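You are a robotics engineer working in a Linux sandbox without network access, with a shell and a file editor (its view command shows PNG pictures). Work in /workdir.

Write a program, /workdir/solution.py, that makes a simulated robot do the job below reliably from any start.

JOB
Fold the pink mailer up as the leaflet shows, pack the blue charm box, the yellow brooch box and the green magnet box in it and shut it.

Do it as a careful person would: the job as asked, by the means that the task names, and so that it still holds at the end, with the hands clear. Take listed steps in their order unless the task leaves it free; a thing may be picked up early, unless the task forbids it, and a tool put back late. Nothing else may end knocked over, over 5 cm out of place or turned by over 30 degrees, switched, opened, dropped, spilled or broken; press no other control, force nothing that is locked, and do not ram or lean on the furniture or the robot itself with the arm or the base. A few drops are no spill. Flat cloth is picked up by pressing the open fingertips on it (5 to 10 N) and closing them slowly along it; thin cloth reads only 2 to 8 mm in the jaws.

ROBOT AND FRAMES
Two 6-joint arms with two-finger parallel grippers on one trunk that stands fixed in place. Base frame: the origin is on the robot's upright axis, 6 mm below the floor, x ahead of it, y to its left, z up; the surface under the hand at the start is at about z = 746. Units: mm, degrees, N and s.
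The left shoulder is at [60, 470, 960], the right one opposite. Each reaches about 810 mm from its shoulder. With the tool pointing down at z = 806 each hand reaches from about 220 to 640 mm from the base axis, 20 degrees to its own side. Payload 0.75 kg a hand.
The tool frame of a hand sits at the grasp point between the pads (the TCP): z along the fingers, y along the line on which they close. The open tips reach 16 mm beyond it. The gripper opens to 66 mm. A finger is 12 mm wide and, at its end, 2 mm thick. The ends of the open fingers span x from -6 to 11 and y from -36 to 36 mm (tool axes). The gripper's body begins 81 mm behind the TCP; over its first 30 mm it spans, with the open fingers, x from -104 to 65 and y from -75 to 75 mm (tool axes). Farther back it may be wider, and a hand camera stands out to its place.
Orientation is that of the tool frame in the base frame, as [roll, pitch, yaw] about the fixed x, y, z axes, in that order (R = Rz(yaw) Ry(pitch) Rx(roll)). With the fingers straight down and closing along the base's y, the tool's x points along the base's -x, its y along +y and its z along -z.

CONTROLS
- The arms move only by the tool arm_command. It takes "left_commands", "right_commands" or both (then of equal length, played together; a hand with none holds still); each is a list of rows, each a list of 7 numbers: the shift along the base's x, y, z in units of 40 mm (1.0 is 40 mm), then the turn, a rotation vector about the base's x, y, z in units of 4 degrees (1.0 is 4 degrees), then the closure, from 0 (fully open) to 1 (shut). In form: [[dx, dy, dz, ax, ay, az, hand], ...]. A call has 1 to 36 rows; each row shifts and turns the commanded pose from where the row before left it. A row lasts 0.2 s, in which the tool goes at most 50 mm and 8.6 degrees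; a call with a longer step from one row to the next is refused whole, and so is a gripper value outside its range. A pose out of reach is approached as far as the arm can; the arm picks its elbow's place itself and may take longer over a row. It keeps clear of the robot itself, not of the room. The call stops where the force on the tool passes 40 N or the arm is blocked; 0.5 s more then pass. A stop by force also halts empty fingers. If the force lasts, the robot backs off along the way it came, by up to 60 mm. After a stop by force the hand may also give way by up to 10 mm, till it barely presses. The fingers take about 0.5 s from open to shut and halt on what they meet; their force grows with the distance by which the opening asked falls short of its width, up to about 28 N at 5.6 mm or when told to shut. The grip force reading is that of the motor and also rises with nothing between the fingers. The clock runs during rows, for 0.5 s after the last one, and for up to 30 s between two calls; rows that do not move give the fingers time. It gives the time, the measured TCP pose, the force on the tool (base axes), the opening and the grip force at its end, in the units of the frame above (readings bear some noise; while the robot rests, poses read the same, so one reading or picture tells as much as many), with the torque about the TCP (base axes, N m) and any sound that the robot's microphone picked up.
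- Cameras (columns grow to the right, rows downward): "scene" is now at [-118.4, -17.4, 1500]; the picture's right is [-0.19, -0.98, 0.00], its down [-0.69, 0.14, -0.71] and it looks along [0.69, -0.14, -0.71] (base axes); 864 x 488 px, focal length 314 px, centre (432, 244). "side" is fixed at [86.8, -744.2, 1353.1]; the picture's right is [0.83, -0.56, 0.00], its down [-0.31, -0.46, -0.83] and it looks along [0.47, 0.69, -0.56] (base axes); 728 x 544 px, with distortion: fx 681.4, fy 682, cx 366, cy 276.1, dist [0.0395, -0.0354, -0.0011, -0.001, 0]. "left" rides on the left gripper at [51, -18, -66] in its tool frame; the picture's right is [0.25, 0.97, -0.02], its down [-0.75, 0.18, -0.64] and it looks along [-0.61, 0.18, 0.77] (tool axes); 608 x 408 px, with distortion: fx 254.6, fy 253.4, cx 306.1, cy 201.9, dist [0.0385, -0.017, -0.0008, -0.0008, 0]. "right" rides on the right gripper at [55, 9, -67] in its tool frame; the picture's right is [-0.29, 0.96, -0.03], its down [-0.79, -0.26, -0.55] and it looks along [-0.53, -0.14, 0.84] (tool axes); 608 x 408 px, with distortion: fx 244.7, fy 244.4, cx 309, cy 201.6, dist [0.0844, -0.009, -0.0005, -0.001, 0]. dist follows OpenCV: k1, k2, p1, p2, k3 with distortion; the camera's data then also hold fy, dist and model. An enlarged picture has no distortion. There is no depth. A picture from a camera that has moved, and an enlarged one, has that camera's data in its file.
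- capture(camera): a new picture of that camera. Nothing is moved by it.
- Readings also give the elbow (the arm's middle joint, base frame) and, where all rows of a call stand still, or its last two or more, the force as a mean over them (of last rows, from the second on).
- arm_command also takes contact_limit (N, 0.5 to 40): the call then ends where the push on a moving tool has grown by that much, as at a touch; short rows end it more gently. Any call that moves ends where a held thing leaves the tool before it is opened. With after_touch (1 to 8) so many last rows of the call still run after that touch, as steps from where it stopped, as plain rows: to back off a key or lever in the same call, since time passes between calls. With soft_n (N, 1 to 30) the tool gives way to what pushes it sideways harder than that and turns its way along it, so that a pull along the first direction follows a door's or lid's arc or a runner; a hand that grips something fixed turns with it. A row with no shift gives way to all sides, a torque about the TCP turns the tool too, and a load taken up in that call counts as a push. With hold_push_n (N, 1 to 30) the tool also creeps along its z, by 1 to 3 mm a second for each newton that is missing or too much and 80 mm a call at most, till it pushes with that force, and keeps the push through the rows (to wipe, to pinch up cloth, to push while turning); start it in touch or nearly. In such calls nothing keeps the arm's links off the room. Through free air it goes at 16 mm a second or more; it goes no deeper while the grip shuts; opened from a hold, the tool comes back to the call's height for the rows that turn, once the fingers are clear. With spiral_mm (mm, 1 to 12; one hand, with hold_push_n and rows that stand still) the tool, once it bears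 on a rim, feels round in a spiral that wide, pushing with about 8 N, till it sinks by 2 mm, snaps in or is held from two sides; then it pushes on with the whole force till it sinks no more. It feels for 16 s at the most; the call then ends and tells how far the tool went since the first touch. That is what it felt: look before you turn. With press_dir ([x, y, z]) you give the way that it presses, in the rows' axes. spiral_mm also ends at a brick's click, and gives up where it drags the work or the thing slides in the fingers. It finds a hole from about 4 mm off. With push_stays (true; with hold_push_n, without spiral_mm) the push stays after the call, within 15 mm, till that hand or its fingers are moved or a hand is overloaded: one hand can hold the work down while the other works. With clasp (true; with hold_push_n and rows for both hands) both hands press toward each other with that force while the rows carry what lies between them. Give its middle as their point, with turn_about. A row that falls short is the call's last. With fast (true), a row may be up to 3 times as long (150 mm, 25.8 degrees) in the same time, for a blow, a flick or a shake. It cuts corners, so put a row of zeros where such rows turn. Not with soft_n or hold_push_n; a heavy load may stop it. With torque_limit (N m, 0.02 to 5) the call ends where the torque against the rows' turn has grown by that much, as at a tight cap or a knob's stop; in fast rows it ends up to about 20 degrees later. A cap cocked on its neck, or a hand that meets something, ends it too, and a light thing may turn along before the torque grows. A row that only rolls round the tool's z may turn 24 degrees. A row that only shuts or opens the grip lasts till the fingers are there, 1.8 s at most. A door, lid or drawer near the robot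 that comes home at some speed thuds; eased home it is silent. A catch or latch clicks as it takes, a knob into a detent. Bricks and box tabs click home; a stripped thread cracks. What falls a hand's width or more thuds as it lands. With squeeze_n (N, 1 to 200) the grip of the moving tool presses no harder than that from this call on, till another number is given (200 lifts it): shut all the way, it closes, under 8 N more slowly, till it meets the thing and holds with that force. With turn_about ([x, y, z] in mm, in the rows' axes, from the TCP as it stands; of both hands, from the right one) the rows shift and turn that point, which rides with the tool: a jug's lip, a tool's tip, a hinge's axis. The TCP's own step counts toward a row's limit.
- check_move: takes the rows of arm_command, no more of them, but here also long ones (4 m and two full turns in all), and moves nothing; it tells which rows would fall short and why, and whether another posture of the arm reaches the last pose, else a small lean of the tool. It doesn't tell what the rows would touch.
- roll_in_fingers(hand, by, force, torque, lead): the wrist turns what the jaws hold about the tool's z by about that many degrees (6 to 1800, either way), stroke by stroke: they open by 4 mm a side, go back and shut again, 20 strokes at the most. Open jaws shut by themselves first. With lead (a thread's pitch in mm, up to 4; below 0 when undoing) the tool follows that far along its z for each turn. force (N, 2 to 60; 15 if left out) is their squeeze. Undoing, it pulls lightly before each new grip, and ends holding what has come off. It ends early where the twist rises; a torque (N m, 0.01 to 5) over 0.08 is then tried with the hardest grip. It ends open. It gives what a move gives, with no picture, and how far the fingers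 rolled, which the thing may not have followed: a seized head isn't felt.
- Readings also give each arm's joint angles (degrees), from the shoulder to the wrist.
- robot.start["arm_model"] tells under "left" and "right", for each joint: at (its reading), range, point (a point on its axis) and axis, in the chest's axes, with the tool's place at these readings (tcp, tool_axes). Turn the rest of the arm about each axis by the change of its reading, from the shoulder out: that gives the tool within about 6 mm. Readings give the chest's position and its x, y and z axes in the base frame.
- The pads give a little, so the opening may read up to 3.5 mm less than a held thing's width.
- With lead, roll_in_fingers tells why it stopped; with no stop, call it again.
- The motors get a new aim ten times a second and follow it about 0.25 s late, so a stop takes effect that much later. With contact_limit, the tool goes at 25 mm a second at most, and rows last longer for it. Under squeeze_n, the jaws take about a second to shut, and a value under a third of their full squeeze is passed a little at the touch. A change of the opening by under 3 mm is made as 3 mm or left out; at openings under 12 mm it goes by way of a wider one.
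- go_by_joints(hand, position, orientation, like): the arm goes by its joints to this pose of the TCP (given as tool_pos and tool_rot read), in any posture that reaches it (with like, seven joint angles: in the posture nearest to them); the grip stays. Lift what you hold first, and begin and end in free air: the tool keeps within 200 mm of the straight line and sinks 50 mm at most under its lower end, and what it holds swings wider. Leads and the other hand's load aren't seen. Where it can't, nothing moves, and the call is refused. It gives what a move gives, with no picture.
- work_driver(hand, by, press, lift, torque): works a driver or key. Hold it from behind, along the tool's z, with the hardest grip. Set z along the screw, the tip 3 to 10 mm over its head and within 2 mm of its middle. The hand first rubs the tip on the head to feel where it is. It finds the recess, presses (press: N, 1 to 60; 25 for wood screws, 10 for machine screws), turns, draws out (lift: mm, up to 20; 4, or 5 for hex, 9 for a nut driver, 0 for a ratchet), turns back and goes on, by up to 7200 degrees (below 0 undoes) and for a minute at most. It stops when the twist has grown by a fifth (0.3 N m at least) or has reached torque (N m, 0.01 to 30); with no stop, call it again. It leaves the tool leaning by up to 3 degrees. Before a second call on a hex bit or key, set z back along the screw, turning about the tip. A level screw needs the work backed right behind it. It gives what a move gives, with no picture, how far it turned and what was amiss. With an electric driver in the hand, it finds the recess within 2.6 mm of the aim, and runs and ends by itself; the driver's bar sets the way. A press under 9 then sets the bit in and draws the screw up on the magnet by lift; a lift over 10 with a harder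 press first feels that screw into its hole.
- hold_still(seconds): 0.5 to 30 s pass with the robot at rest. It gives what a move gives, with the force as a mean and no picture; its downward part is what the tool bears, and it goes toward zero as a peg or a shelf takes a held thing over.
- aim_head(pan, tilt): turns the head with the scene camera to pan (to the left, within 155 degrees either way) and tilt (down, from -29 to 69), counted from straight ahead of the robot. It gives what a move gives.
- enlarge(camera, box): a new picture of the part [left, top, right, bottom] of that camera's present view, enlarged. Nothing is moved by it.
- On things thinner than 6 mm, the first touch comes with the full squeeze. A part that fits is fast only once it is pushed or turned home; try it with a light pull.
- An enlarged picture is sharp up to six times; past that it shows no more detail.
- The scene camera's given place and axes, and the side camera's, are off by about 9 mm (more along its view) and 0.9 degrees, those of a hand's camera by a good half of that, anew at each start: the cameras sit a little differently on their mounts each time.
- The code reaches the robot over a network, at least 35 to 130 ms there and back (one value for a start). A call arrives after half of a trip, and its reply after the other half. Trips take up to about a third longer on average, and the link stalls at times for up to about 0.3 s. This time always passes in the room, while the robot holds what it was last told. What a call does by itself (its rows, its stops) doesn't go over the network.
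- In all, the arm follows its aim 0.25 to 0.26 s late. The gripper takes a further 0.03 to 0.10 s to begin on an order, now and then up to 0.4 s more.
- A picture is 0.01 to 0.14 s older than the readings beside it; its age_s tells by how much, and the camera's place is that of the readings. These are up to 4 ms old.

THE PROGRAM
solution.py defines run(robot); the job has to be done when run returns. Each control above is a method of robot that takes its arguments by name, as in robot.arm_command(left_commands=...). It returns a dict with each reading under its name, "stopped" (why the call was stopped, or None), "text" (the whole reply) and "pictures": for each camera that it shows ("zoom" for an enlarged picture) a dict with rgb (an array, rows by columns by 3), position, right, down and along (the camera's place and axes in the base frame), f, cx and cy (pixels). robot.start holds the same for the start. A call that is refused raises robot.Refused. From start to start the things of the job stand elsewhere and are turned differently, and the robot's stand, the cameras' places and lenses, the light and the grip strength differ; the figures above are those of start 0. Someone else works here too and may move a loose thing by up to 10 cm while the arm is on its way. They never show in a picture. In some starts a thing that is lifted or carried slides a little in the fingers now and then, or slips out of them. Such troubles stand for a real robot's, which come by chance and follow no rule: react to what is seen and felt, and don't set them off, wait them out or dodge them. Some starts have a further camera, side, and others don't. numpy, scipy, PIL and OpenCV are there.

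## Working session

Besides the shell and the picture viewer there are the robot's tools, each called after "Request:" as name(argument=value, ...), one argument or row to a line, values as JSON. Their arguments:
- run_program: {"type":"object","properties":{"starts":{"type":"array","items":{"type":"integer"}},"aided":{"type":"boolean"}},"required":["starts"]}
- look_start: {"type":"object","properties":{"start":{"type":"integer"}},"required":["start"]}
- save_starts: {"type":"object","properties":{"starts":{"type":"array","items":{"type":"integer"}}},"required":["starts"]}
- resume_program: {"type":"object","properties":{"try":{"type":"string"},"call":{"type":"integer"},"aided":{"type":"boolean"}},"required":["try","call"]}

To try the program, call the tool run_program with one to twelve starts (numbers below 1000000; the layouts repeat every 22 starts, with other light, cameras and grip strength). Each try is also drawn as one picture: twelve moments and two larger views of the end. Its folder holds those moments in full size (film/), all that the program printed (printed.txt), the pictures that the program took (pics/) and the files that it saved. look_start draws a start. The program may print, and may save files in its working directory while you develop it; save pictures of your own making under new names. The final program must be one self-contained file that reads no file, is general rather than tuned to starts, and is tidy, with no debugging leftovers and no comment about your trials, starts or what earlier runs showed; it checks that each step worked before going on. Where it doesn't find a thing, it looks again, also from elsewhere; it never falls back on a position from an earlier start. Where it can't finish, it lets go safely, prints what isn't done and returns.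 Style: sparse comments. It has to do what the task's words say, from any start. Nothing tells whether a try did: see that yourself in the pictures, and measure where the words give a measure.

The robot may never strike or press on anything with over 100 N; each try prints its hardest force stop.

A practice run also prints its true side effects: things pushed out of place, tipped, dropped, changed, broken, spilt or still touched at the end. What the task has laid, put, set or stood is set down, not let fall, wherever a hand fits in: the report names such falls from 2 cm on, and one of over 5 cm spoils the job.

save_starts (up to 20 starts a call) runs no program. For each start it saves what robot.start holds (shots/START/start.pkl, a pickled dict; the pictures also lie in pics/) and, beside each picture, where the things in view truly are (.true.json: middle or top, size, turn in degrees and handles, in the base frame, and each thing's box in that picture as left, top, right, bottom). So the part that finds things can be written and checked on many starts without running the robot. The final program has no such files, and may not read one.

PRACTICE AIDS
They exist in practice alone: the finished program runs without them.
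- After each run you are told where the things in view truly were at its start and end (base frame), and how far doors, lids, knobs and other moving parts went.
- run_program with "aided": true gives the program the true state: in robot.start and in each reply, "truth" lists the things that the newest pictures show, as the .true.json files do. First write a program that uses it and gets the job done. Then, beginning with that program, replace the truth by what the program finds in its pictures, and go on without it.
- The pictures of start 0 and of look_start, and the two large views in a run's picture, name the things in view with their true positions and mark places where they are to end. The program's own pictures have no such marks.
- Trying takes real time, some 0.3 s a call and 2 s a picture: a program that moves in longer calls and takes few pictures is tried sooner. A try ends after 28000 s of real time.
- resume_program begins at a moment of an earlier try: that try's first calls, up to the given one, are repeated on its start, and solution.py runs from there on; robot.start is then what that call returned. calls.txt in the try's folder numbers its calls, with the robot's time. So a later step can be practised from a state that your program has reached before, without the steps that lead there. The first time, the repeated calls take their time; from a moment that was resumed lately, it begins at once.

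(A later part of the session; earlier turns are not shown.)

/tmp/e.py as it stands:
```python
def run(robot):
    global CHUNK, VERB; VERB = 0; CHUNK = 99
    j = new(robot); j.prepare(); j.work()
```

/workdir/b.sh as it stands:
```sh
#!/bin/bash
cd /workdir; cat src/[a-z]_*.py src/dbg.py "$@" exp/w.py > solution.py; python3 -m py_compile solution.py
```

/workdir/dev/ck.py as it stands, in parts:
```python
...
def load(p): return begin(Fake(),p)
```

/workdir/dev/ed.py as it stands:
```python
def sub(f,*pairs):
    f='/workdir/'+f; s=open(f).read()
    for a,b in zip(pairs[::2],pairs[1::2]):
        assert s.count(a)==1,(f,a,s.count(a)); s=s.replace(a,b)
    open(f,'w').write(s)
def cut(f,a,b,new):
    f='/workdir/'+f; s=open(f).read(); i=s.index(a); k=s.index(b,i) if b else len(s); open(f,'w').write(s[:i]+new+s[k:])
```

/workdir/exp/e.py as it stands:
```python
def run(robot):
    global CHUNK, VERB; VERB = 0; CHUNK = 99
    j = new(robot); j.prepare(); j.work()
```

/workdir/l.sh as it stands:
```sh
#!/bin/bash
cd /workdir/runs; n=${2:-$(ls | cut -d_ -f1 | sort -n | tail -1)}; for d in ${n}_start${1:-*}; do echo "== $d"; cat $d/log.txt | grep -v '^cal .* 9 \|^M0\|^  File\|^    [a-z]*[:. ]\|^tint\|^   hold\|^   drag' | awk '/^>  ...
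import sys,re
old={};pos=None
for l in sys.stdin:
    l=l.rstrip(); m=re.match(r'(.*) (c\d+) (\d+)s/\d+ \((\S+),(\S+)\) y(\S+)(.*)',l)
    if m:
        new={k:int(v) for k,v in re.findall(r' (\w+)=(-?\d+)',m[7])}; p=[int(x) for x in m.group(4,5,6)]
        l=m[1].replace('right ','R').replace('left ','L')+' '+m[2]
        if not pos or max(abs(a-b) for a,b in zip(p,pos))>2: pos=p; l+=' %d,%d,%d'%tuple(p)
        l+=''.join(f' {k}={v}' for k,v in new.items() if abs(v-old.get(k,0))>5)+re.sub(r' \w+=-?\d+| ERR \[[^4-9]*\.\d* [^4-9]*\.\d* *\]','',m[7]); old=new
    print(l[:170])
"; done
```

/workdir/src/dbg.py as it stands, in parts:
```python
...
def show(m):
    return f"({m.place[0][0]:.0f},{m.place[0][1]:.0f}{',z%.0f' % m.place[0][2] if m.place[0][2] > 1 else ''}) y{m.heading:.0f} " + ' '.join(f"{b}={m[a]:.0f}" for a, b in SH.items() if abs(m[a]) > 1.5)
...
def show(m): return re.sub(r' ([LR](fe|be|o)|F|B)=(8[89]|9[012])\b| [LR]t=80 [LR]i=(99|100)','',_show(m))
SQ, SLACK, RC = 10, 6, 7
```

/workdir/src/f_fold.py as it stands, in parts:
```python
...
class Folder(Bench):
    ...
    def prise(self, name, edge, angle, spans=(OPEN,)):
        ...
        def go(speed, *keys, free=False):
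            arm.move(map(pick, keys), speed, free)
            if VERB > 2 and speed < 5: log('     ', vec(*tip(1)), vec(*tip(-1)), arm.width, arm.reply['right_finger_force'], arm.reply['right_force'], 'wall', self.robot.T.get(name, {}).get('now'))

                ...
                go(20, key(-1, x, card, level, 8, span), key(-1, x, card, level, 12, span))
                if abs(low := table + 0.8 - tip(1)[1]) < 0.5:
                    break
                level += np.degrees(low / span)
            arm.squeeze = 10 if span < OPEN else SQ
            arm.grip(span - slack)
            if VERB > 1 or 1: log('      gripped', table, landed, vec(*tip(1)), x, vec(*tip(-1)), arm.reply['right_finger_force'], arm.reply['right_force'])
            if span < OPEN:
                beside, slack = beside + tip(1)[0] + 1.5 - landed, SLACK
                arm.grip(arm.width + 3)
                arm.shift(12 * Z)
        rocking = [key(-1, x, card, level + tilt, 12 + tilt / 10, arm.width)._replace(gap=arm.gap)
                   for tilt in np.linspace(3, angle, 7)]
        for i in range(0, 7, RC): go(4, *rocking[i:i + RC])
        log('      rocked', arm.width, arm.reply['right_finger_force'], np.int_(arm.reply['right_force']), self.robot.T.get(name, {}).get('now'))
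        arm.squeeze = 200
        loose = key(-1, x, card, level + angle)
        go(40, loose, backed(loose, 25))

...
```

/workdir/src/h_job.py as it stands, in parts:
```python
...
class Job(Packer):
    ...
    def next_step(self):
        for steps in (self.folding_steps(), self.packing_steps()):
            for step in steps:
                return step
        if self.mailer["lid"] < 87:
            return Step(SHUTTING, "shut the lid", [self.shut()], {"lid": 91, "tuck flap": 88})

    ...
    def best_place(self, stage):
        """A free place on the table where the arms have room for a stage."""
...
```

Request:
resume_program(
  try="069_start22",
  call=56,
  aided=true,
)

```text
start 22: the program ran to its end; ended at 326 s after 103 calls; force stops 0; side effects: mailer left inner is still touched; picture: runs/070_start22/film.png
truly, at the start (base frame, mm): pink mailer middle [407.0, -212.0, 747.0], turned -87.0 degrees; blue charm box middle [514.0, 93.0, 759.0], turned -51.0 degrees; pink mailer inside top [411.0, -212.0, 749.0], turned -87.0 degrees; yellow brooch box middle [340.0, 71.0, 759.0], turned -22.0 degrees; green magnet box middle [420.0, 90.0, 759.0], turned 131.0 degrees; white order tray middle [423.0, 79.0, 752.0], turned -85.0 degrees; pink mailer left inner wall middle [397.0, -18.0, 747.0], turned to 0.0 degrees (shut 90.0, open 0.0); pink mailer left wall top middle [398.0, -52.0, 747.0], turned to 0.0 degrees (shut 90.0, open 0.0); pink mailer left outer wall middle [400.0, -87.0, 747.0], turned to -0.0 degrees (shut 90.0, open 0.0); pink mailer front wall middle [320.0, -217.0, 747.0], turned to 0.0 degrees (shut 90.0, open 0.0); pink mailer left front ear middle [314.0, -102.0, 747.0], turned to -0.0 degrees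 (shut 90.0, open 0.0); apple doll arm middle [542.0, 261.0, 767.0], turned -87.0 degrees; pink mailer left back ear middle [487.0, -92.0, 747.0], turned to 0.0 degrees (shut 90.0, open 0.0); pink mailer right front ear middle [327.0, -332.0, 747.0], turned to -0.0 degrees (shut 90.0, open 0.0); pink mailer back wall middle [495.0, -207.0, 747.0], turned to -0.0 degrees (shut 90.0, open 0.0); pink mailer right outer wall middle [414.0, -337.0, 747.0], turned to -0.0 degrees (shut 90.0, open 0.0)
truly, at the end (base frame, mm): pink mailer middle [408.0, -212.0, 747.0], turned -87.0 degrees; blue charm box middle [514.0, 93.0, 759.0], turned -51.0 degrees; pink mailer inside top [412.0, -212.0, 749.0], turned -87.0 degrees; yellow brooch box middle [340.0, 71.0, 759.0], turned -22.0 degrees; green magnet box middle [420.0, 90.0, 759.0], turned 131.0 degrees; pink mailer left inner wall middle [397.0, -18.0, 747.0], turned to 0.4 degrees (shut 90.0, open 0.0); pink mailer left wall top middle [399.0, -52.0, 747.0], turned to -0.3 degrees (shut 90.0, open 0.0); pink mailer right front ear middle [329.0, -332.0, 748.0], turned to 0.7 degrees (shut 90.0, open 0.0); pink mailer left outer wall middle [401.0, -87.0, 747.0], turned to -0.1 degrees (shut 90.0, open 0.0); pink mailer right outer wall middle [416.0, -337.0, 747.0], turned to 0.0 degrees (shut 90.0, open 0.0); white order tray middle [423.0, 79.0, 752.0], turned -85.0 degrees; pink mailer front wall middle [321.0, -217.0, 747.0], turned to 0.1 degrees (shut 90.0, open 0.0); pink mailer right wall top middle [418.0, -371.0, 747.0], turned to 0.1 degrees (shut 90.0, open 0.0); pink mailer left front ear middle [315.0, -102.0, 747.0], turned to -0.0 degrees (shut 90.0, open 0.0); pink mailer left back ear middle [488.0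, -92.0, 747.0], turned to -0.0 degrees (shut 90.0, open 0.0); pink mailer right inner wall middle [420.0, -406.0, 747.0], turned to -0.0 degrees (shut 90.0, open 0.0)
truly, parts that move: pink mailer left inner wall turns from 90 (shut) to 0 (open) degrees: 0 at the start, 0 to 0.4 on the way, 0.4 at the end; pink mailer left wall top turns from 90 (shut) to 0 (open) degrees: 0 at the start, -0.3 to 0 on the way, -0.3 at the end; pink mailer left outer wall turns from 90 (shut) to 0 (open) degrees: -0 at the start, -0.2 to -0 on the way, -0.1 at the end; pink mailer front wall turns from 90 (shut) to 0 (open) degrees: 0 at the start, -0.1 to 13.7 on the way, 0.1 at the end; pink mailer left front ear turns from 90 (shut) to 0 (open) degrees: -0 at the start, -0 to -0 on the way, -0 at the end; pink mailer left back ear turns from 90 (shut) to 0 (open) degrees: 0 at the start, 0 to 0 on the way, -0 at the end; pink mailer right front ear turns from 90 (shut) to 0 (open) degrees: -0 at the start, -0 to 4.4 on the way, 0.7 at the end; pink mailer back wall turns from 90 (shut) to 0 (open) degrees: -0 at the start, -0 to -0 on the way, -0 at the end
```

```bash
cd /workdir; cat runs/070_start22/log.txt | grep -v plan | cut -c1-130
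```

```text
== 10 6 1
      gripped -0.37 8.66 [1.4 0.6] -43.43 [-41.3   2.7] 8.9 [3.4, -0.3, 12.6]
      gripped -0.36 4.03 [1.3 0.5] -62.8 [-62.3   2.7] 7.1 [3.2, -0.9, 13.2]
      [1.1 3.6] [-62.5   2.5] 62.6 6.1 [-6.6, -3.9, 17.9] wall 3.0
      [1.1 5.8] [-62.4   2.6] 62.6 6.1 [-8.4, -5.3, 16.9] wall 4.9
      [0.9 7.6] [-62.3   2.6] 62.4 5.9 [-8.9, -4.9, 17.2] wall 6.7
      [0.6 9.3] [-62.4   2.7] 62.4 6.0 [-8.5, -5.1, 18.4] wall 8.1
      [ 0.3 11.3] [-62.4   2.8] 62.2 5.7 [-8.8, -5.3, 19.0] wall 9.7
      [-2.4 12.6] [-62.1   2.9] 59.5 0.1 [-5.9, -5.2, 16.4] wall 0.0
      [-3.  13.9] [-62.3   2.6] 59.4 0.0 [-7.2, -4.5, 16.8] wall 0.0
      rocked 59.4 0.0 [-7 -4 16] 0.0
== 18 9 1
      gripped -0.22 7.46 [2.3 0.8] -41.77 [-39.6   2.8] 8.8 [4.7, -0.7, 15.3]
      gripped -0.24 2.4 [1.9 0.3] -64.45 [-63.1   2.5] 15.7 [3.3, 2.1, 23.4]
      [2.  3.9] [-60.8   2.4] 61.8 12.3 [-9.2, -2.8, 17.3] wall 3.4
      [1.6 5.8] [-60.9   2.3] 61.6 12.3 [-11.9, -4.0, 20.0] wall 5.2
      [1.2 7.6] [-60.9   2.5] 61.4 11.7 [-10.6, -4.4, 17.8] wall 7.0
      [0.9 9.3] [-61.2   2.6] 61.4 11.0 [-10.2, -3.6, 17.1] wall 8.3
      [ 1.1 11.1] [-60.7   2.6] 61.4 11.2 [-10.2, -3.6, 18.3] wall 10.1
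      [ 0.5 13.2] [-60.8   2.6] 61.3 11.4 [-12.4, -4.6, 20.6] wall 11.9
      [ 0.  14.9] [-60.9   2.8] 61.1 10.6 [-12.4, -6.0, 19.8] wall 13.3
      rocked 61.1 10.6 [-12  -6  19] 13.3
== 18 9 7
      gripped -0.34 7.39 [1.1 0.7] -42.3 [-40.6   2.7] 9.0 [5.2, -0.8, 14.8]
      gripped -0.18 1.34 [1.  0.5] -65.44 [-64.    2.5] 12.2 [2.7, 0.6, 19.0]
      [-1.  15.1] [-64.1   2.4] 63.4 13.7 [-10.3, -4.4, 18.1] wall 13.7
      rocked 63.4 13.7 [-10  -4  18] 13.7
== 6 9 2
      gripped -0.1 7.33 [-0.5  0.8] -42.28 [-40.5   2.5] 6.9 [6.2, 0.7, 13.5]
      gripped -0.31 5.1 [-0.1  0.5] -61.93 [-61.5   2.9] 4.4 [5.9, 0.9, 13.3]
      [-0.7  5.6] [-61.4   2.6] 59.8 6.6 [-7.2, -6.2, 15.1] wall 5.0
      [-1.1  9.2] [-61.5   2.6] 59.8 6.5 [-7.5, -4.3, 16.3] wall 8.2
      [-1.4 12.4] [-61.3   2.6] 59.7 6.4 [-9.8, -5.4, 17.3] wall 11.2
      [-1.9 14.2] [-61.5   2.6] 59.7 6.8 [-10.3, -6.2, 19.7] wall 12.4
      rocked 59.7 6.8 [-10  -6  19] 12.4
```

```bash
cd /workdir && cat > dev/t2.py <<'E'
exec(open('/workdir/dev/ed.py').read())
sub('src/f_fold.py','else SQ\n','else 18\n','- landed, SLACK','- landed, 10',
"        for i in range(0, 7, RC): go(4, *rocking[i:i + RC])\n","        go(5, *rocking)\n")
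E
python3 dev/t2.py; ./b.sh exp/h.py exp/e.py; cat > dev/t.py <<'E'
exec(open('/workdir/dev/ck.py').read())
j=load('069_start23/c150'); st=j.next_step(); t=time.time(); j.best_place(st.stage); print(time.time()-t)
j=load('063_start26/c285'); st=j.next_step(); t=time.time(); print(st.name, show(j.mailer)); j.best_place(st.stage); print(time.time()-t)
E
timeout 200 ./r.sh
```

```text
  place right side 14.3 [ 410. -240.    0.] -5.0
1.224621057510376
fold the left lid wing (407,-157) y-167 lid=-49 Lt=73 Li=17 Lw=2 Rw=5
  place lid's flaps 53.6 [ 400. -155.    0.] -168.0
0.635439395904541
```

Request:
run_program(
  starts=[22,23,26,29,35],
  aided=true,
)

```text
start 22: the program ran to its end; ended at 1195 s after 409 calls; force stops 0; side effects: none; picture: runs/071_start22/film.png
truly, at the start (base frame, mm): pink mailer middle [407.0, -212.0, 747.0], turned -87.0 degrees; blue charm box middle [514.0, 93.0, 759.0], turned -51.0 degrees; pink mailer inside top [411.0, -212.0, 749.0], turned -87.0 degrees; yellow brooch box middle [340.0, 71.0, 759.0], turned -22.0 degrees; green magnet box middle [420.0, 90.0, 759.0], turned 131.0 degrees; white order tray middle [423.0, 79.0, 752.0], turned -85.0 degrees; pink mailer left inner wall middle [397.0, -18.0, 747.0], turned to 0.0 degrees (shut 90.0, open 0.0); pink mailer left wall top middle [398.0, -52.0, 747.0], turned to 0.0 degrees (shut 90.0, open 0.0); pink mailer left outer wall middle [400.0, -87.0, 747.0], turned to -0.0 degrees (shut 90.0, open 0.0); pink mailer front wall middle [320.0, -217.0, 747.0], turned to 0.0 degrees (shut 90.0, open 0.0); pink mailer left front ear middle [314.0, -102.0, 747.0], turned to -0.0 degrees (shut 90.0, open 0.0); apple doll arm middle [542.0, 261.0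, 767.0], turned -87.0 degrees; pink mailer left back ear middle [487.0, -92.0, 747.0], turned to 0.0 degrees (shut 90.0, open 0.0); pink mailer right front ear middle [327.0, -332.0, 747.0], turned to -0.0 degrees (shut 90.0, open 0.0); pink mailer back wall middle [495.0, -207.0, 747.0], turned to -0.0 degrees (shut 90.0, open 0.0); pink mailer right outer wall middle [414.0, -337.0, 747.0], turned to -0.0 degrees (shut 90.0, open 0.0)
truly, at the end (base frame, mm): pink mailer middle [359.0, -190.0, 747.0], turned 85.0 degrees; blue charm box middle [514.0, 93.0, 759.0], turned -51.0 degrees; pink mailer inside top [355.0, -190.0, 749.0], turned 85.0 degrees; yellow brooch box middle [340.0, 71.0, 759.0], turned -22.0 degrees; green magnet box middle [420.0, 90.0, 759.0], turned 131.0 degrees; pink mailer left lid wing middle [355.0, -272.0, 824.0], turned to 90.0 degrees (shut 90.0, open 0.0); pink mailer left wall top middle [351.0, -280.0, 811.0], turned to 79.8 degrees (shut 90.0, open 0.0); pink mailer tuck flap middle [419.0, -196.0, 869.0], turned to 50.2 degrees (shut 90.0, open 0.0); pink mailer left front ear middle [382.0, -283.0, 777.0], turned to 89.5 degrees (shut 90.0, open 0.0); pink mailer left outer wall middle [351.0, -283.0, 779.0], turned to 89.7 degrees (shut 90.0, open 0.0); pink mailer left inner wall middle [352.0, -276.0, 781.0], turned to 99.4 degrees (shut 90.0, open 0.0); pink mailer lid middle [348.0, -189.0, 843.0], turned to 52.4 degrees (shut 90.0, open 0.0); pink mailer left back ear middle [321.0, -277.0, 777.0], turned to 89.5 degrees (shut 90.0, open 0.0); pink mailer front wall middle [415.0, -195.0, 779.0], turned to 90.9 degrees (shut 90.0, open 0.0); pink mailer back wall middle [304.0, -185.0, 779.0], turned to 91.2 degrees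 (shut 90.0, open 0.0); round doll plinth middle [585.0, 451.0, 804.0], turned -87.0 degrees
truly, parts that move: pink mailer left inner wall turns from 90 (shut) to 0 (open) degrees: 0 at the start, 0 to 100.7 on the way, 99.4 at the end; pink mailer left wall top turns from 90 (shut) to 0 (open) degrees: 0 at the start, -0.4 to 98.6 on the way, 79.8 at the end; pink mailer left outer wall turns from 90 (shut) to 0 (open) degrees: -0 at the start, -8 to 90.4 on the way, 89.7 at the end; pink mailer front wall turns from 90 (shut) to 0 (open) degrees: 0 at the start, 0 to 147 on the way, 90.9 at the end; pink mailer left front ear turns from 90 (shut) to 0 (open) degrees: -0 at the start, -24.9 to 150.6 on the way, 89.5 at the end; pink mailer left back ear turns from 90 (shut) to 0 (open) degrees: 0 at the start, -65.2 to 153.5 on the way, 89.5 at the end; pink mailer right front ear turns from 90 (shut) to 0 (open) degrees: -0 at the start, -24.9 to 151.3 on the way, 89.5 at the end; pink mailer back wall turns from 90 (shut) to 0 (open) degrees: -0 at the start, -0.3 to 91.9 on the way, 91.2 at the end

start 23: the program ran to its end; ended at 1284 s after 449 calls; force stops 1, the hardest at 40 N; side effects: the hand isn't clear of mailer; picture: runs/071_start23/film.png
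truly, at the start (base frame, mm): pink mailer middle [328.0, -200.0, 740.0], turned -97.0 degrees; blue charm box middle [357.0, 235.0, 751.0], turned 132.0 degrees; pink mailer inside top [332.0, -200.0, 741.0], turned -97.0 degrees; yellow brooch box middle [285.0, 113.0, 751.0], turned 52.0 degrees; green magnet box middle [322.0, 180.0, 751.0], turned 125.0 degrees; white order tray middle [328.0, 162.0, 744.0], turned 147.0 degrees; pink mailer left front ear middle [255.0, -75.0, 740.0], turned to -0.0 degrees (shut 90.0, open 0.0); pink mailer front wall middle [241.0, -189.0, 740.0], turned to 0.0 degrees (shut 90.0, open 0.0); pink mailer left outer wall middle [343.0, -76.0, 740.0], turned to -0.0 degrees (shut 90.0, open 0.0); pink mailer left inner wall middle [351.0, -7.0, 740.0], turned to 0.0 degrees (shut 90.0, open 0.0); pink mailer left wall top middle [347.0, -41.0, 740.0], turned to 0.0 degrees (shut 90.0, open 0.0); pink mailer left back ear middle [428.0, -96.0, 740.0], turned to 0.0 degrees (shut 90.0, open 0.0); pink mailer back wall middle [415.0, -210.0, 740.0], turned to -0.0 degrees (shut 90.0, open 0.0); pink mailer right front ear middle [228.0, -304.0, 740.0], turned to -0.0 degrees (shut 90.0, open 0.0); pink mailer right outer wall middle [313.0, -324.0, 740.0], turned to -0.0 degrees (shut 90.0, open 0.0); pink mailer right wall top middle [308.0, -359.0, 740.0], turned to 0.0 degrees (shut 90.0, open 0.0)
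truly, at the end (base frame, mm): pink mailer middle [413.0, -154.0, 796.0], turned 108.0 degrees; blue charm box middle [358.0, 239.0, 751.0], turned 132.0 degrees; pink mailer inside top [411.0, -154.0, 792.0], turned 108.0 degrees; yellow brooch box middle [288.0, 116.0, 751.0], turned 53.0 degrees; green magnet box middle [324.0, 183.0, 751.0], turned 126.0 degrees; pink mailer right back ear middle [356.0, -78.0, 766.0], turned to 89.5 degrees (shut 90.0, open 0.0); pink mailer right outer wall middle [354.0, -75.0, 797.0], turned to 89.6 degrees (shut 90.0, open 0.0); pink mailer right inner wall middle [355.0, -82.0, 797.0], turned to 99.0 degrees (shut 90.0, open 0.0); pink mailer right front ear middle [357.0, -77.0, 828.0], turned to 89.5 degrees (shut 90.0, open 0.0); pink mailer right wall top middle [324.0, -88.0, 798.0], turned to 80.3 degrees (shut 90.0, open 0.0); pink mailer back wall middle [381.0, -164.0, 741.0], turned to 90.3 degrees (shut 90.0, open 0.0); pink mailer right lid wing middle [273.0, -112.0, 764.0], turned to 87.2 degrees (shut 90.0, open 0.0); pink mailer front wall middle [385.0, -163.0, 853.0], turned to 90.6 degrees (shut 90.0, open 0.0); pink mailer lid middle [299.0, -191.0, 741.0], turned to -3.0 degrees (shut 90.0, open 0.0); pink mailer left inner wall middle [408.0, -246.0, 797.0], turned to 98.9 degrees (shut 90.0, open 0.0); pink mailer left back ear middle [412.0, -249.0, 766.0], turned to 89.5 degrees (shut 90.0, open 0.0)
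truly, parts that move: pink mailer left front ear turns from 90 (shut) to 0 (open) degrees: -0 at the start, -27.8 to 151.2 on the way, 89.5 at the end; pink mailer front wall turns from 90 (shut) to 0 (open) degrees: 0 at the start, 0 to 148.2 on the way, 90.6 at the end; pink mailer left outer wall turns from 90 (shut) to 0 (open) degrees: -0 at the start, -10.6 to 90.3 on the way, 89.6 at the end; pink mailer left inner wall turns from 90 (shut) to 0 (open) degrees: 0 at the start, 0 to 104.6 on the way, 98.9 at the end; pink mailer left wall top turns from 90 (shut) to 0 (open) degrees: 0 at the start, -2.3 to 91.5 on the way, 80.3 at the end; pink mailer left back ear turns from 90 (shut) to 0 (open) degrees: 0 at the start, -77.2 to 152.6 on the way, 89.5 at the end; pink mailer back wall turns from 90 (shut) to 0 (open) degrees: -0 at the start, -0.1 to 92.4 on the way, 90.3 at the end; pink mailer right front ear turns from 90 (shut) to 0 (open) degrees: -0 at the start, -27.8 to 151 on the way, 89.5 at the end

start 26: the program ran to its end; ended at 1443 s after 503 calls; force stops 2, the hardest at 51 N; side effects: none; picture: runs/071_start26/film.png
truly, at the start (base frame, mm): pink mailer middle [352.0, -175.0, 738.0], turned -107.0 degrees; blue charm box middle [356.0, 130.0, 749.0], turned -27.0 degrees; pink mailer inside top [356.0, -176.0, 739.0], turned -107.0 degrees; yellow brooch box middle [432.0, 106.0, 749.0], turned 86.0 degrees; green magnet box middle [269.0, 134.0, 749.0], turned 88.0 degrees; white order tray middle [344.0, 126.0, 742.0], turned -96.0 degrees; pink mailer left inner wall middle [410.0, 11.0, 738.0], turned to 0.0 degrees (shut 90.0, open 0.0); pink mailer back wall middle [436.0, -201.0, 738.0],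 turned to -0.0 degrees (shut 90.0, open 0.0); pink mailer left wall top middle [400.0, -22.0, 738.0], turned to 0.0 degrees (shut 90.0, open 0.0); pink mailer left front ear middle [304.0, -39.0, 738.0], turned to -0.0 degrees (shut 90.0, open 0.0); pink mailer front wall middle [268.0, -148.0, 738.0], turned to 0.0 degrees (shut 90.0, open 0.0); pink mailer left outer wall middle [389.0, -55.0, 738.0], turned to -0.0 degrees (shut 90.0, open 0.0); pink mailer right outer wall middle [314.0, -294.0, 738.0], turned to -0.0 degrees (shut 90.0, open 0.0); pink mailer right back ear middle [400.0, -310.0, 738.0], turned to 0.0 degrees (shut 90.0, open 0.0); pink mailer left back ear middle [469.0, -91.0, 738.0], turned to 0.0 degrees (shut 90.0, open 0.0); pink mailer right front ear middle [235.0, -258.0, 738.0], turned to -0.0 degrees (shut 90.0, open 0.0)
truly, at the end (base frame, mm): pink mailer middle [375.0, -208.0, 738.0], turned 81.0 degrees; blue charm box middle [356.0, 130.0, 749.0], turned -27.0 degrees; pink mailer inside top [371.0, -207.0, 739.0], turned 81.0 degrees; yellow brooch box middle [432.0, 106.0, 749.0], turned 86.0 degrees; green magnet box middle [269.0, 134.0, 749.0], turned 88.0 degrees; pink mailer left lid wing middle [366.0, -290.0, 813.0], turned to 88.2 degrees (shut 90.0, open 0.0); pink mailer tuck flap middle [436.0, -217.0, 856.0], turned to 49.3 degrees (shut 90.0, open 0.0); pink mailer left wall top middle [361.0, -297.0, 801.0], turned to 79.5 degrees (shut 90.0, open 0.0); pink mailer left front ear middle [392.0, -301.0, 767.0], turned to 89.5 degrees (shut 90.0, open 0.0); pink mailer left outer wall middle [360.0, -300.0, 769.0], turned to 89.7 degrees (shut 90.0, open 0.0); pink mailer left inner wall middle [362.0, -293.0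, 771.0], turned to 99.8 degrees (shut 90.0, open 0.0); pink mailer lid middle [365.0, -206.0, 832.0], turned to 54.1 degrees (shut 90.0, open 0.0); pink doll bodice middle [484.0, 409.0, 761.0], turned -91.0 degrees; pink mailer left back ear middle [330.0, -292.0, 767.0], turned to 89.5 degrees (shut 90.0, open 0.0); round doll plinth middle [528.0, 522.0, 793.0], turned -91.0 degrees; apple doll arm middle [471.0, 335.0, 757.0], turned -91.0 degrees
truly, parts that move: pink mailer left inner wall turns from 90 (shut) to 0 (open) degrees: 0 at the start, 0 to 106.5 on the way, 99.8 at the end; pink mailer back wall turns from 90 (shut) to 0 (open) degrees: -0 at the start, -1.2 to 92.2 on the way, 91.2 at the end; pink mailer left wall top turns from 90 (shut) to 0 (open) degrees: 0 at the start, -0.4 to 87.2 on the way, 79.5 at the end; pink mailer left front ear turns from 90 (shut) to 0 (open) degrees: -0 at the start, -28.7 to 148 on the way, 89.5 at the end; pink mailer front wall turns from 90 (shut) to 0 (open) degrees: 0 at the start, 0 to 148.7 on the way, 90.9 at the end; pink mailer left outer wall turns from 90 (shut) to 0 (open) degrees: -0 at the start, -8.7 to 90.3 on the way, 89.7 at the end; pink mailer right outer wall turns from 90 (shut) to 0 (open) degrees: -0 at the start, -0 to 90.4 on the way, 89.6 at the end; pink mailer right back ear turns from 90 (shut) to 0 (open) degrees: 0 at the start, -75.3 to 155.7 on the way, 89.5 at the end

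start 29: the program ran to its end; ended at 1258 s after 428 calls; force stops 0; side effects: mailer right side is still touched; picture: runs/071_start29/film.png
truly, at the start (base frame, mm): pink mailer middle [392.0, -240.0, 751.0], turned -118.0 degrees; blue charm box middle [404.0, 68.0, 763.0], turned 159.0 degrees; pink mailer inside top [396.0, -242.0, 753.0], turned -118.0 degrees; yellow brooch box middle [400.0, 159.0, 763.0], turned 41.0 degrees; green magnet box middle [397.0, 242.0, 763.0], turned 118.0 degrees; white order tray middle [400.0, 159.0, 756.0], turned -178.0 degrees; pink mailer front wall middle [315.0, -199.0, 751.0], turned to 0.0 degrees (shut 90.0, open 0.0); pink mailer left front ear middle [370.0, -98.0, 751.0], turned to -0.0 degrees (shut 90.0, open 0.0); pink mailer right front ear middle [262.0, -300.0, 751.0], turned to -0.0 degrees (shut 90.0, open 0.0); pink mailer left outer wall middle [451.0, -130.0, 751.0], turned to -0.0 degrees (shut 90.0, open 0.0); pink mailer left inner wall middle [484.0, -69.0, 751.0], turned to 0.0 degrees (shut 90.0, open 0.0); pink mailer left wall top middle [468.0, -99.0, 751.0], turned to 0.0 degrees (shut 90.0, open 0.0); pink mailer right outer wall middle [333.0, -350.0, 751.0], turned to -0.0 degrees (shut 90.0, open 0.0); pink mailer back wall middle [470.0, -282.0, 751.0], turned to -0.0 degrees (shut 90.0, open 0.0); pink mailer right wall top middle [317.0, -381.0, 751.0], turned to 0.0 degrees (shut 90.0, open 0.0); pink mailer left back ear middle [523.0, -180.0, 751.0], turned to 0.0 degrees (shut 90.0, open 0.0)
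truly, at the end (base frame, mm): pink mailer middle [362.0, -163.0, 752.0], turned 95.0 degrees; blue charm box middle [404.0, 68.0, 763.0], turned 159.0 degrees; pink mailer inside top [359.0, -164.0, 754.0], turned 95.0 degrees; yellow brooch box middle [400.0, 159.0, 763.0], turned 41.0 degrees; green magnet box middle [397.0, 242.0, 763.0], turned 118.0 degrees; pink mailer right lid wing middle [358.0, -80.0, 829.0], turned to 88.2 degrees (shut 90.0, open 0.0); pink mailer right wall top middle [355.0, -73.0, 815.0], turned to 80.3 degrees (shut 90.0, open 0.0); pink mailer right outer wall middle [354.0, -70.0, 783.0], turned to 89.6 degrees (shut 90.0, open 0.0); pink mailer right inner wall middle [355.0, -77.0, 785.0], turned to 99.0 degrees (shut 90.0, open 0.0); pink mailer right front ear middle [386.0, -71.0, 781.0], turned to 89.5 degrees (shut 90.0, open 0.0); pink mailer right back ear middle [324.0, -76.0, 781.0], turned to 89.5 degrees (shut 90.0, open 0.0); pink mailer lid middle [351.0, -163.0, 848.0], turned to 52.0 degrees (shut 90.0, open 0.0); pink mailer tuck flap middle [421.0, -157.0, 875.0], turned to 49.6 degrees (shut 90.0, open 0.0); pink mailer front wall middle [418.0, -158.0, 783.0], turned to 90.7 degrees (shut 90.0, open 0.0); pink mailer back wall middle [307.0, -168.0, 784.0], turned to 90.9 degrees (shut 90.0, open 0.0); pink mailer left lid wing middle [372.0, -244.0, 831.0], turned to 90.1 degrees (shut 90.0, open 0.0)
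truly, parts that move: pink mailer front wall turns from 90 (shut) to 0 (open) degrees: 0 at the start, -0.2 to 151.4 on the way, 90.7 at the end; pink mailer left front ear turns from 90 (shut) to 0 (open) degrees: -0 at the start, -40.3 to 148.3 on the way, 89.5 at the end; pink mailer right front ear turns from 90 (shut) to 0 (open) degrees: -0 at the start, -40.3 to 151.8 on the way, 89.5 at the end; pink mailer left outer wall turns from 90 (shut) to 0 (open) degrees: -0 at the start, -11.1 to 90.3 on the way, 89.7 at the end; pink mailer left inner wall turns from 90 (shut) to 0 (open) degrees: 0 at the start, 0 to 109.5 on the way, 99.8 at the end; pink mailer left wall top turns from 90 (shut) to 0 (open) degrees: 0 at the start, -0.4 to 87.5 on the way, 79.4 at the end; pink mailer right outer wall turns from 90 (shut) to 0 (open) degrees: -0 at the start, -0.1 to 90.4 on the way, 89.6 at the end; pink mailer back wall turns from 90 (shut) to 0 (open) degrees: -0 at the start, -0.3 to 91.6 on the way, 90.9 at the end

start 35: the program ran to its end; ended at 1022 s after 364 calls; force stops 0; side effects: order tray was pushed out of place; mailer left side is still touched; mailer left inner is still touched; picture: runs/071_start35/film.png
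truly, at the start (base frame, mm): pink mailer middle [353.0, -433.0, 751.0], turned -53.0 degrees; blue charm box middle [414.0, 86.0, 762.0], turned 133.0 degrees; pink mailer inside top [356.0, -430.0, 752.0], turned -53.0 degrees; yellow brooch box middle [371.0, 16.0, 762.0], turned 30.0 degrees; green magnet box middle [333.0, -46.0, 762.0], turned -44.0 degrees; white order tray middle [360.0, 26.0, 756.0], turned -29.0 degrees; apple doll arm middle [547.0, 88.0, 770.0], turned -104.0 degrees; red hat flower middle [609.0, 21.0, 767.0], turned -104.0 degrees; pink mailer left lid wing middle [429.0, -243.0, 751.0], turned to 0.0 degrees (shut 90.0, open 0.0); pink doll bodice middle [577.0, 159.0, 774.0], turned -104.0 degrees; pink mailer left front ear middle [215.0, -394.0, 751.0], turned to -0.0 degrees (shut 90.0, open 0.0); pink mailer left outer wall middle [278.0, -333.0, 751.0], turned to -0.0 degrees (shut 90.0, open 0.0); pink mailer left back ear middle [353.0, -289.0, 751.0], turned to 0.0 degrees (shut 90.0, open 0.0); yellow doll collar middle [628.0, 82.0, 765.0], turned -104.0 degrees; pink mailer left wall top middle [256.0, -305.0, 751.0], turned to 0.0 degrees (shut 90.0, open 0.0); pink mailer front wall middle [283.0, -486.0, 751.0], turned to 0.0 degrees (shut 90.0, open 0.0)
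truly, at the end (base frame, mm): pink mailer middle [432.0, -365.0, 889.0], turned 123.0 degrees; blue charm box middle [438.0, 197.0, 762.0], turned 162.0 degrees; pink mailer inside top [430.0, -369.0, 888.0], turned 123.0 degrees; yellow brooch box middle [434.0, 115.0, 762.0], turned 58.0 degrees; green magnet box middle [430.0, 41.0, 762.0], turned -15.0 degrees; pink mailer left inner wall middle [438.0, -441.0, 1023.0], turned to 81.6 degrees (shut 90.0, open 0.0); pink mailer left wall top middle [469.0, -442.0, 1023.0], turned to 24.5 degrees (shut 90.0, open 0.0); pink mailer left outer wall middle [465.0, -425.0, 993.0], turned to 8.8 degrees (shut 90.0, open 0.0); pink mailer left front ear middle [432.0, -385.0, 988.0], turned to 88.2 degrees (shut 90.0, open 0.0); pink mailer left back ear middle [430.0, -439.0, 957.0], turned to 88.7 degrees (shut 90.0, open 0.0); pink mailer front wall middle [404.0, -320.0, 926.0], turned to 90.0 degrees (shut 90.0, open 0.0); pink mailer left lid wing middle [371.0, -515.0, 953.0], turned to 1.2 degrees (shut 90.0, open 0.0); pink mailer back wall middle [400.0, -418.0, 870.0], turned to 90.7 degrees (shut 90.0, open 0.0); pink mailer lid middle [339.0, -465.0, 866.0], turned to -55.9 degrees (shut 90.0, open 0.0); pink mailer right front ear middle [377.0, -299.0, 839.0], turned to 89.5 degrees (shut 90.0, open 0.0); white order tray middle [419.0, 118.0, 756.0], turned -1.0 degrees
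truly, parts that move: pink mailer left lid wing turns from 90 (shut) to 0 (open) degrees: 0 at the start, 0 to 2.1 on the way, 1.2 at the end; pink mailer left front ear turns from 90 (shut) to 0 (open) degrees: -0 at the start, -37.2 to 148.2 on the way, 88.2 at the end; pink mailer left outer wall turns from 90 (shut) to 0 (open) degrees: -0 at the start, -16.6 to 90.5 on the way, 8.8 at the end; pink mailer left back ear turns from 90 (shut) to 0 (open) degrees: 0 at the start, -78 to 152.6 on the way, 88.7 at the end; pink mailer left wall top turns from 90 (shut) to 0 (open) degrees: 0 at the start, -0.3 to 61 on the way, 24.5 at the end; pink mailer front wall turns from 90 (shut) to 0 (open) degrees: 0 at the start, 0 to 150.7 on the way, 90 at the end; pink mailer left inner wall turns from 90 (shut) to 0 (open) degrees: 0 at the start, 0 to 133.3 on the way, 81.6 at the end; pink mailer back wall turns from 90 (shut) to 0 (open) degrees: -0 at the start, -0.4 to 92.2 on the way, 90.7 at the end
```

```bash
cd /workdir; ./l.sh; grep -h rocked runs/071_*/log.txt | awk '{printf "%s/%s/%s ", $2,$3,$NF}'
```

```text
== 071_start22
 c29 410,-225,5
  place front wall 21.93 [ 410.3 -224.7    0. ] 4.67
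 c50
prise front wall c56
prise front wall c86 F=15
raise front wall c97 414,-226,6 F=72
crease front wall c109 Lfe=-14 Rfe=-13
  place back wall -4.94 [ 413.8 -224.8    0. ] 5.92
prise lid c122 Rw=16
fold back wall c136 408,-227,4 B=87 lid=-44 Lbe=-33 Rbe=-31
  place right side -0.62 [ 407.9 -226.8    0. ] 4.17
prise Rinner wall c149 Ri=16
fold Rback ear c160 Rbe=33
fold Rback ear c171 Rbe=93
fold Rfront ear c183
raise Router wall c194 Ro=50
   ! 200 ['heard: click, click']
roll Rinner wall in c204 lid=-50
prise Linner wall c208 406,-224,4
  place left side 55.13 [ 405. -160.    0.] -168.0
 c219 405,-161,-168 [Lw is 1]
  place left side 21.99 [ 405.4 -161.1    0. ] -167.75
prise Linner wall c225
prise Linner wall c238 Li=17
fold Lback ear c249 408,-162,-168 tuck=4 Lbe=32 Lw=6 ag 0.80 0.96 [tuck is 0]
fold Lback ear c260 ag 0.83 0.97
fold Lfront ear c271 ag 0.81 0.95
raise Louter wall c282 412,-163,-165 Lfe=85 Lbe=87 Lo=49 Li=14 [Lfe is 90] [Rw is 2]
   ! 288 ['heard: click, click']
roll Linner wall in c292 ag 0.84 0.94 [Rw is 2]
  place lid's flaps 23.66 [ 409.5 -164.5    0. ] -166.25
fold Llid wing c303 413,-159,-165 tuck=-17 Lw=83 ag 0.74 0.87 [lid is -55]
fold Llid wing c314 408,-156,-165 Lw=91 ag 0.79 0.82 ERR [-7.6  0.9] [lid is -57]
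fold Rlid wing c325 433,-150,-164 tuck=-3 Rw=88 ag 0.79 0.94
fold tuck flap c337 tuck=63
  place shutting 25.21 [ 400. -200.    0.] 180.0
shut lid c341 434,-156,-166
 c352 399,-200,179
  place shutting 18.72 [ 399.5 -200.     0. ] 179.0
shut lid c358
   travel short 10.08
shut lid c371 385,-204,179 lid=53 tuck=47
shut lid c377
shut lid c390 374,-204,178
shut lid c396 [tuck is 51]
shut lid c409 361,-204,176
Traceback (most recent call last):
<run_path>.Trouble: could not shut the lid

== 071_start23
 c30 314,-199,-8
  place front wall 56.67 [ 350. -150.    0.] -26.0
 c38 341,-150,-20
  place front wall 56.67 [ 350. -150.    0.] -26.0
 c46 347,-149,-25
  place front wall 24.77 [ 346.5 -148.8    0. ] -24.83
 c67
prise front wall c73
prise front wall c97
   ! 116 ['stopped in row 27 (left hand): the force on the tool passed its limit at 40 N (the readings are from after the stop); the comman
   stop [-1.7, 1.9, 1.8] [-1.2, -2.8, 4.7]
TROUBLE the right arm was stopped in row 27 (left hand): the force on the tool passed its limit at 40 N (the readings are from after the stop); the commanded pose is now 
prise front wall c122 363,-163,-19 lid=6 tuck=-8 [lid is 1]
  place front wall 19.51 [ 362.7 -163.5    0. ] -18.58
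   ! 126 ["right hand out of reach, approached as far as the arm can: row 1 (row 1: the arm would meet the robot's body; short by 3.0 mm an
   ! 131 ["right hand out of reach, approached as far as the arm can: row 5 (row 5: the arm would meet the robot's body; short by 3.0 mm an
   ! 132 ["right hand out of reach, approached as far as the arm can: row 3 (row 3: the arm would meet the robot's body; short by 4.0 mm an
   ! 136 ["right hand out of reach, approached as far as the arm can: row 2 (row 2: the arm would meet the robot's body; short by 13.0 mm a
prise front wall c151 F=15
raise front wall c162 F=73 Lfe=-3
crease front wall c174 Lfe=-15 Rfe=-15
  place back wall -27.88 [ 362.4 -163.1    0. ] -18.4
prise lid c187 Rw=15
fold back wall c202 355,-163,-20 B=84 lid=-42 Lbe=-26 Rbe=-27 [tuck is 1]
fold back wall c215 lid=-51 tuck=6 Lbe=-43 Rbe=-40
  place right side 25.14 [ 410. -240.    0.] -5.0
prise Rinner wall c219 352,-155,-19
 c230 412,-240,-5 B=87 tuck=-4 [tuck is 1]
  place right side -10.83 [ 411.6 -239.5    0. ] -4.58
prise Rinner wall c236
prise Rinner wall c249 Ri=14
fold Rback ear c260 Rbe=28
fold Rback ear c271 Rbe=94
fold Rfront ear c283 Rfe=93
raise Router wall c294 Ro=50
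   ! 301 ['heard: click, click']
roll Rinner wall in c305
prise Linner wall c309 408,-235,-5
  place left side 57.2 [ 405. -160.    0.] -168.0
 c320 404,-160,-168
  place left side -18.16 [ 404.  -159.5    0. ] -168.0
prise Linner wall c326
prise Linner wall c339 Li=17
fold Lback ear c350 Lbe=28
fold Lback ear c361
fold Lfront ear c372 Lbe=93
raise Louter wall c383 Lo=45 Li=24
   ! 387 ['stopped in row 8 (right hand): the held thing left the tool; the commanded pose is now the measured one']
   stop [-5.2, 6.1, -0.2] [2.0, 0.4, 0.0]
   ! 390 ['heard: click, click']
roll Linner wall in c394 ag 0.78 0.94
  place lid's flaps 27.57 [ 401.5 -159.3    0. ] -168.17
fold Llid wing c405 407,-158,-168 tuck=-14 Lw=87 Rw=-4 ag 0.81 0.85 [lid is -56] [Rw is 2]
fold Rlid wing c416 432,-150,-164 Rw=90 ag 0.75 0.86 [lid is -57]
fold Llid wing c429 424,-144,-163 tuck=-18 Lw=89 ERR [-7.  -1.1] [lid is -59]
   plan r 81@-102 81@-102 63@-88 60@-69 72@-49:243[14/22 fing(370,-248,156)] 65@-57 61@-67
TROUBLE the mailer cannot be made out
Traceback (most recent call last):
<run_path>.Trouble: the mailer cannot be made out
During handling of the above exception, another exception occurred:
Traceback (most recent call last):
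<run_path>.Trouble: the mailer cannot be made out

== 071_start26
 c29 338,-174,-18
  place front wall 219.64 [ 350. -240.    0.] 16.0
 c37 349,-232,11
  place front wall 219.64 [ 350. -240.    0.] 16.0
 c45 350,-240,13
  place front wall 71.37 [ 350.5 -240.4    0. ] 13.25
 c67
prise front wall c73
   ! 82 ['stopped in row 2 (right hand): the force on the tool passed its limit at 51 N (the readings are from after the stop); the comman
   stop [-4.4, 5.7, 6.7] [-1.9, -0.2, 3.4]
TROUBLE the right arm was stopped in row 2 (right hand): the force on the tool passed its limit at 51 N (the readings are from after the stop); the commanded pose is now 
prise front wall c88
  place front wall 71.37 [ 350.5 -238.     0. ] 13.25
   ! 97 ['stopped in row 2 (right hand): the force on the tool passed its limit at 48 N (the readings are from after the stop); the comman
   stop [-0.9, 3.3, 4.9] [-3.9, -0.7, 2.7]
TROUBLE the right arm was stopped in row 2 (right hand): the force on the tool passed its limit at 48 N (the readings are from after the stop); the commanded pose is now 
prise front wall c103
  place front wall 71.37 [ 350.5 -238.4    0. ] 13.25
prise front wall c133 F=15
   travel short 12.63
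raise front wall c144 F=73
crease front wall c156 Lfe=-15 Rfe=-15
  place back wall 11.01 [ 340. -175.    0.] -18.0
prise lid c160 345,-232,13
 c171 338,-177,-18
  place back wall -18.99 [ 338.3 -176.6    0. ] -18.0
prise lid c177
prise lid c190 Rw=17
fold back wall c205 331,-176,-19 B=84 lid=-44 Lbe=-25 Rbe=-23
fold back wall c218 Lbe=-42 Rbe=-40
  place right side 28.5 [ 410. -225.    0.] -5.0
prise Rinner wall c222 330,-170,-19
 c233 412,-225,-5 [Rfe is -13]
  place right side -6.61 [ 412.  -224.7    0. ] -5.07
prise Rinner wall c239 B=87
prise Rinner wall c252 Ri=16
fold Rback ear c263 Rbe=27
fold Rback ear c274 Rbe=94
fold Rfront ear c286 Rfe=93
raise Router wall c297 Ro=47 Rt=7 [Ri is 18]
   ! 303 ['heard: click, click']
roll Rinner wall in c307
prise Linner wall c311 408,-219,-5
  place left side 42.72 [ 405. -160.    0.] -168.0
 c322 405,-156,-168
  place left side 30.49 [ 405.5 -156.4    0. ] -168.25
prise Linner wall c328
fold Lback ear c339 408,-156,-168 tuck=6 Lbe=46 Lw=8 [tuck is 0]
prise Linner wall c353 Li=17 [tuck is 0] [Rw is 5]
fold Lback ear c364 ag 0.84 0.97 [Rw is 5]
fold Lfront ear c375 ag 0.82 0.96 [Rw is 5]
raise Louter wall c386 Lo=45 Lt=-14 Li=33 [Rw is 5]
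   ! 390 ['stopped in row 8 (right hand): the held thing left the tool; the commanded pose is now the measured one']
   stop [-4.4, 5.0, 0.9] [-0.4, 0.0, -0.5]
   ! 393 ['heard: click, click']
roll Linner wall in c397
  place lid's flaps 23.57 [ 406.  -155.9    0. ] -169.1
fold Llid wing c408 412,-152,-168 lid=-56 Lw=89 [Rw is 5]
   plan r 56@162 56@162:220[2/36 rail(161,-34,119)] 46@163 32@-159 38@-144 45@-138 38@-145 31@-165
fold Rlid wing c420 427,-147,-164 Rw=85
   plan r 56@-158 56@-158 22@-151 15@-4 49@9:202[12/20 mount(399,-98,244)] 28@5 8@-21
fold tuck flap c431 tuck=62
  place shutting 37.74 [ 400. -200.    0.] 180.0
shut lid c435 429,-151,-166
 c446 402,-202,179
  place shutting 7.74 [ 401.7 -202.1    0. ] 178.75
shut lid c452
   travel short 10.43
shut lid c465 388,-203,178 lid=56 tuck=47
shut lid c471
shut lid c484 374,-205,175 [tuck is 49]
shut lid c490
shut lid c503 359,-207,171 [tuck is 49]
Traceback (most recent call last):
<run_path>.Trouble: could not shut the lid

== 071_start29
 c30 396,-242,-28
  place front wall 65.86 [ 380. -240.    0.] -8.0
 c38 390,-249,-14
  place front wall 6.47 [ 389.9 -248.6    0. ] -14.25
 c59
prise front wall c65
prise front wall c91 F=15
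raise front wall c102 394,-250,-13 F=72
crease front wall c114 Lfe=-21 Rfe=-23
  place back wall -26.62 [ 394.  -249.4    0. ] -12.58
prise lid c127 Rw=17
fold back wall c142 387,-250,-14 B=86 lid=-44 tuck=-5 Lbe=-33 Rbe=-31
  place right side -7.57 [ 386.6 -249.6    0. ] -14.08
prise Rinner wall c155 Ri=15
fold Rback ear c166 Rbe=13 [lid is -48]
   plan r 15@-102 15@-102:172[2/26 fing(438,-395,90)] 14@-120 15@-171 15@144 15@100 16@133 17@162
fold Rback ear c178 Rbe=94 [lid is -50]
fold Rfront ear c190 Rfe=93 [lid is -50]
raise Router wall c201 Ro=50 Ri=20 [lid is -50]
   ! 208 ['heard: click, click']
roll Rinner wall in c212
prise Linner wall c216 386,-245,-14
  place left side 57.96 [ 405. -160.    0.] -168.0
 c227 405,-158,-168 [Li is 0]
  place left side 21.8 [ 405.1 -158.5    0. ] -168.0
prise Linner wall c233 ag 0.84 0.94
fold Lback ear c244 409,-158,-168 Lbe=46 Lw=5 ag 0.82 0.95
fold Lback ear c255 ag 0.83 0.96
   travel short 9.07
prise Linner wall c268 Li=19 ag 0.83 0.96
fold Lfront ear c279
raise Louter wall c290 406,-158,-168 Lo=45 Lt=-24 Li=41
   ! 294 ['stopped in row 8 (right hand): the held thing left the tool; the commanded pose is now the measured one']
   stop [-5.2, 5.3, 0.0] [1.9, 1.1, 0.8]
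   ! 297 ['heard: click, click']
roll Linner wall in c301
  place lid's flaps 27.57 [ 404.7 -155.8    0. ] -168.43
fold Llid wing c312 408,-151,-168 tuck=-14 Lw=85 ag 0.83 0.87 [lid is -54]
fold Rlid wing c323 419,-150,-169 Rw=89 ag 0.80 0.81 [lid is -56]
fold Llid wing c334 418,-146,-167 lid=-57 tuck=-5 Lw=92
fold tuck flap c345 tuck=62
  place shutting 27.66 [ 400. -155.    0.] -168.0
shut lid c349 422,-155,-168
 c360 400,-155,-169
  place shutting 60.43 [ 400.5 -155.     0. ] -169.25
shut lid c366
   travel short 10.12
shut lid c379 390,-162,-169 lid=54 tuck=48
shut lid c385
shut lid c398 376,-163,-172 Rw=92
shut lid c404
shut lid c417 365,-164,-175 Lw=109 [Lw is 90]
  place lid's flaps inf [ 365.1 -163.8    0. ] -174.93
fold Llid wing c423 [Lw is 90]
TROUBLE the hand has no clear way
fold Llid wing c428 [Lw is 90]
Traceback (most recent call last):
<run_path>.Trouble: could not fold the left lid wing

== 071_start35
 c29 363,-438,37
  place front wall 25.6 [ 390. -360.    0.] 22.0
 c37 379,-369,26
  place front wall -8.71 [ 378.8 -369.     0. ] 25.75
 c58
prise front wall c64 [Lbe is 0]
prise front wall c90 F=15 [Lbe is 0]
raise front wall c101 383,-368,27 F=72 [Lbe is 1]
crease front wall c113 Lfe=-20 Rfe=-19 [Lbe is 1]
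  place back wall 36.79 [ 400. -235.    0.] -30.0
prise lid c117 380,-362,26
 c128 400,-236,-30 [tuck is -0] [Rfe is -17]
  place back wall 31.21 [ 400.  -236.5    0. ] -30.25
prise lid c134 [Lw is 1]
prise lid c147 Rw=16
fold back wall c162 394,-235,-32 B=86 lid=-44 tuck=-3 Lbe=-30 Rbe=-31 [Lbe is -34] [Lw is 1]
  place right side 12.2 [ 430. -285.    0.] -11.0
prise Rinner wall c166 393,-232,-32 [lid is -48] [tuck is 1] [Lw is 1]
 c177 431,-287,-12
  place right side -23.59 [ 430.8 -287.     0. ] -11.75
  place back wall -23.59 [ 430.8 -287.     0. ] -11.75
fold back wall c183 [Lfe is -17] [Lbe is -34] [Lw is 1]
fold back wall c196 Lbe=-42 Rbe=-44 [Lw is 1]
  place right side 32.44 [ 430.8 -287.8    0. ] -11.75
prise Rinner wall c209 Ri=15 [Lfe is -17] [Lw is 1]
fold Rback ear c220 Rbe=25 [Lfe is -17] [Lw is 1]
fold Rback ear c231 Rbe=94 [Lfe is -17] [Lw is 1]
fold Rfront ear c243 [Lfe is -17] [Lw is 1]
raise Router wall c254 Ro=49 Rt=8 Ri=8 [Lfe is -17] [Lw is 1]
   ! 260 ['heard: click, click']
roll Rinner wall in c264 [Lfe is -17] [Lw is 1]
prise Linner wall c268 427,-282,-11
  place left side 28.85 [ 415. -220.    0.] -168.0
 c279 415,-220,-168
  place left side 20.58 [ 415.4 -219.5    0. ] -167.5
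prise Linner wall c285
prise Linner wall c299 Li=18
fold Lback ear c310 419,-220,-168 Lbe=43 ag 0.78 0.94 ERR [ 4.2 -0.6]
fold Lback ear c321 ag 0.82 0.93
fold Lfront ear c332 ag 0.81 0.94
raise Louter wall c343 415,-215,-167 Lo=40 Lt=-9 Li=33
TROUBLE the mailer cannot be made out
Traceback (most recent call last):
<run_path>.Trouble: the mailer cannot be made out
During handling of the above exception, another exception occurred:
Traceback (most recent call last):
<run_path>.Trouble: the mailer cannot be made out

57.8/7.4/39.6 56.5/5.8/39.9 58.2/14.1/39.3 58.2/14.4/40.1 53.7/0.0/0.0 57.4/8.0/38.8 56.5/6.0/39.9 56.5/7.2/40.2 57.9/16.4/39.9 58.3/9.6/39.6 56.7/5.4/40.0 58.3/15.2/39.1 57.4/14.6/40.6 57.5/8.8/39.3 56.5/5.9/39.6 57.1/8.4/39.8 58.0/16.5/40.2 58.0/10.1/39.7 55.2/5.8/38.7 58.0/15.8/39.1 57.0/9.5/40.5 
```

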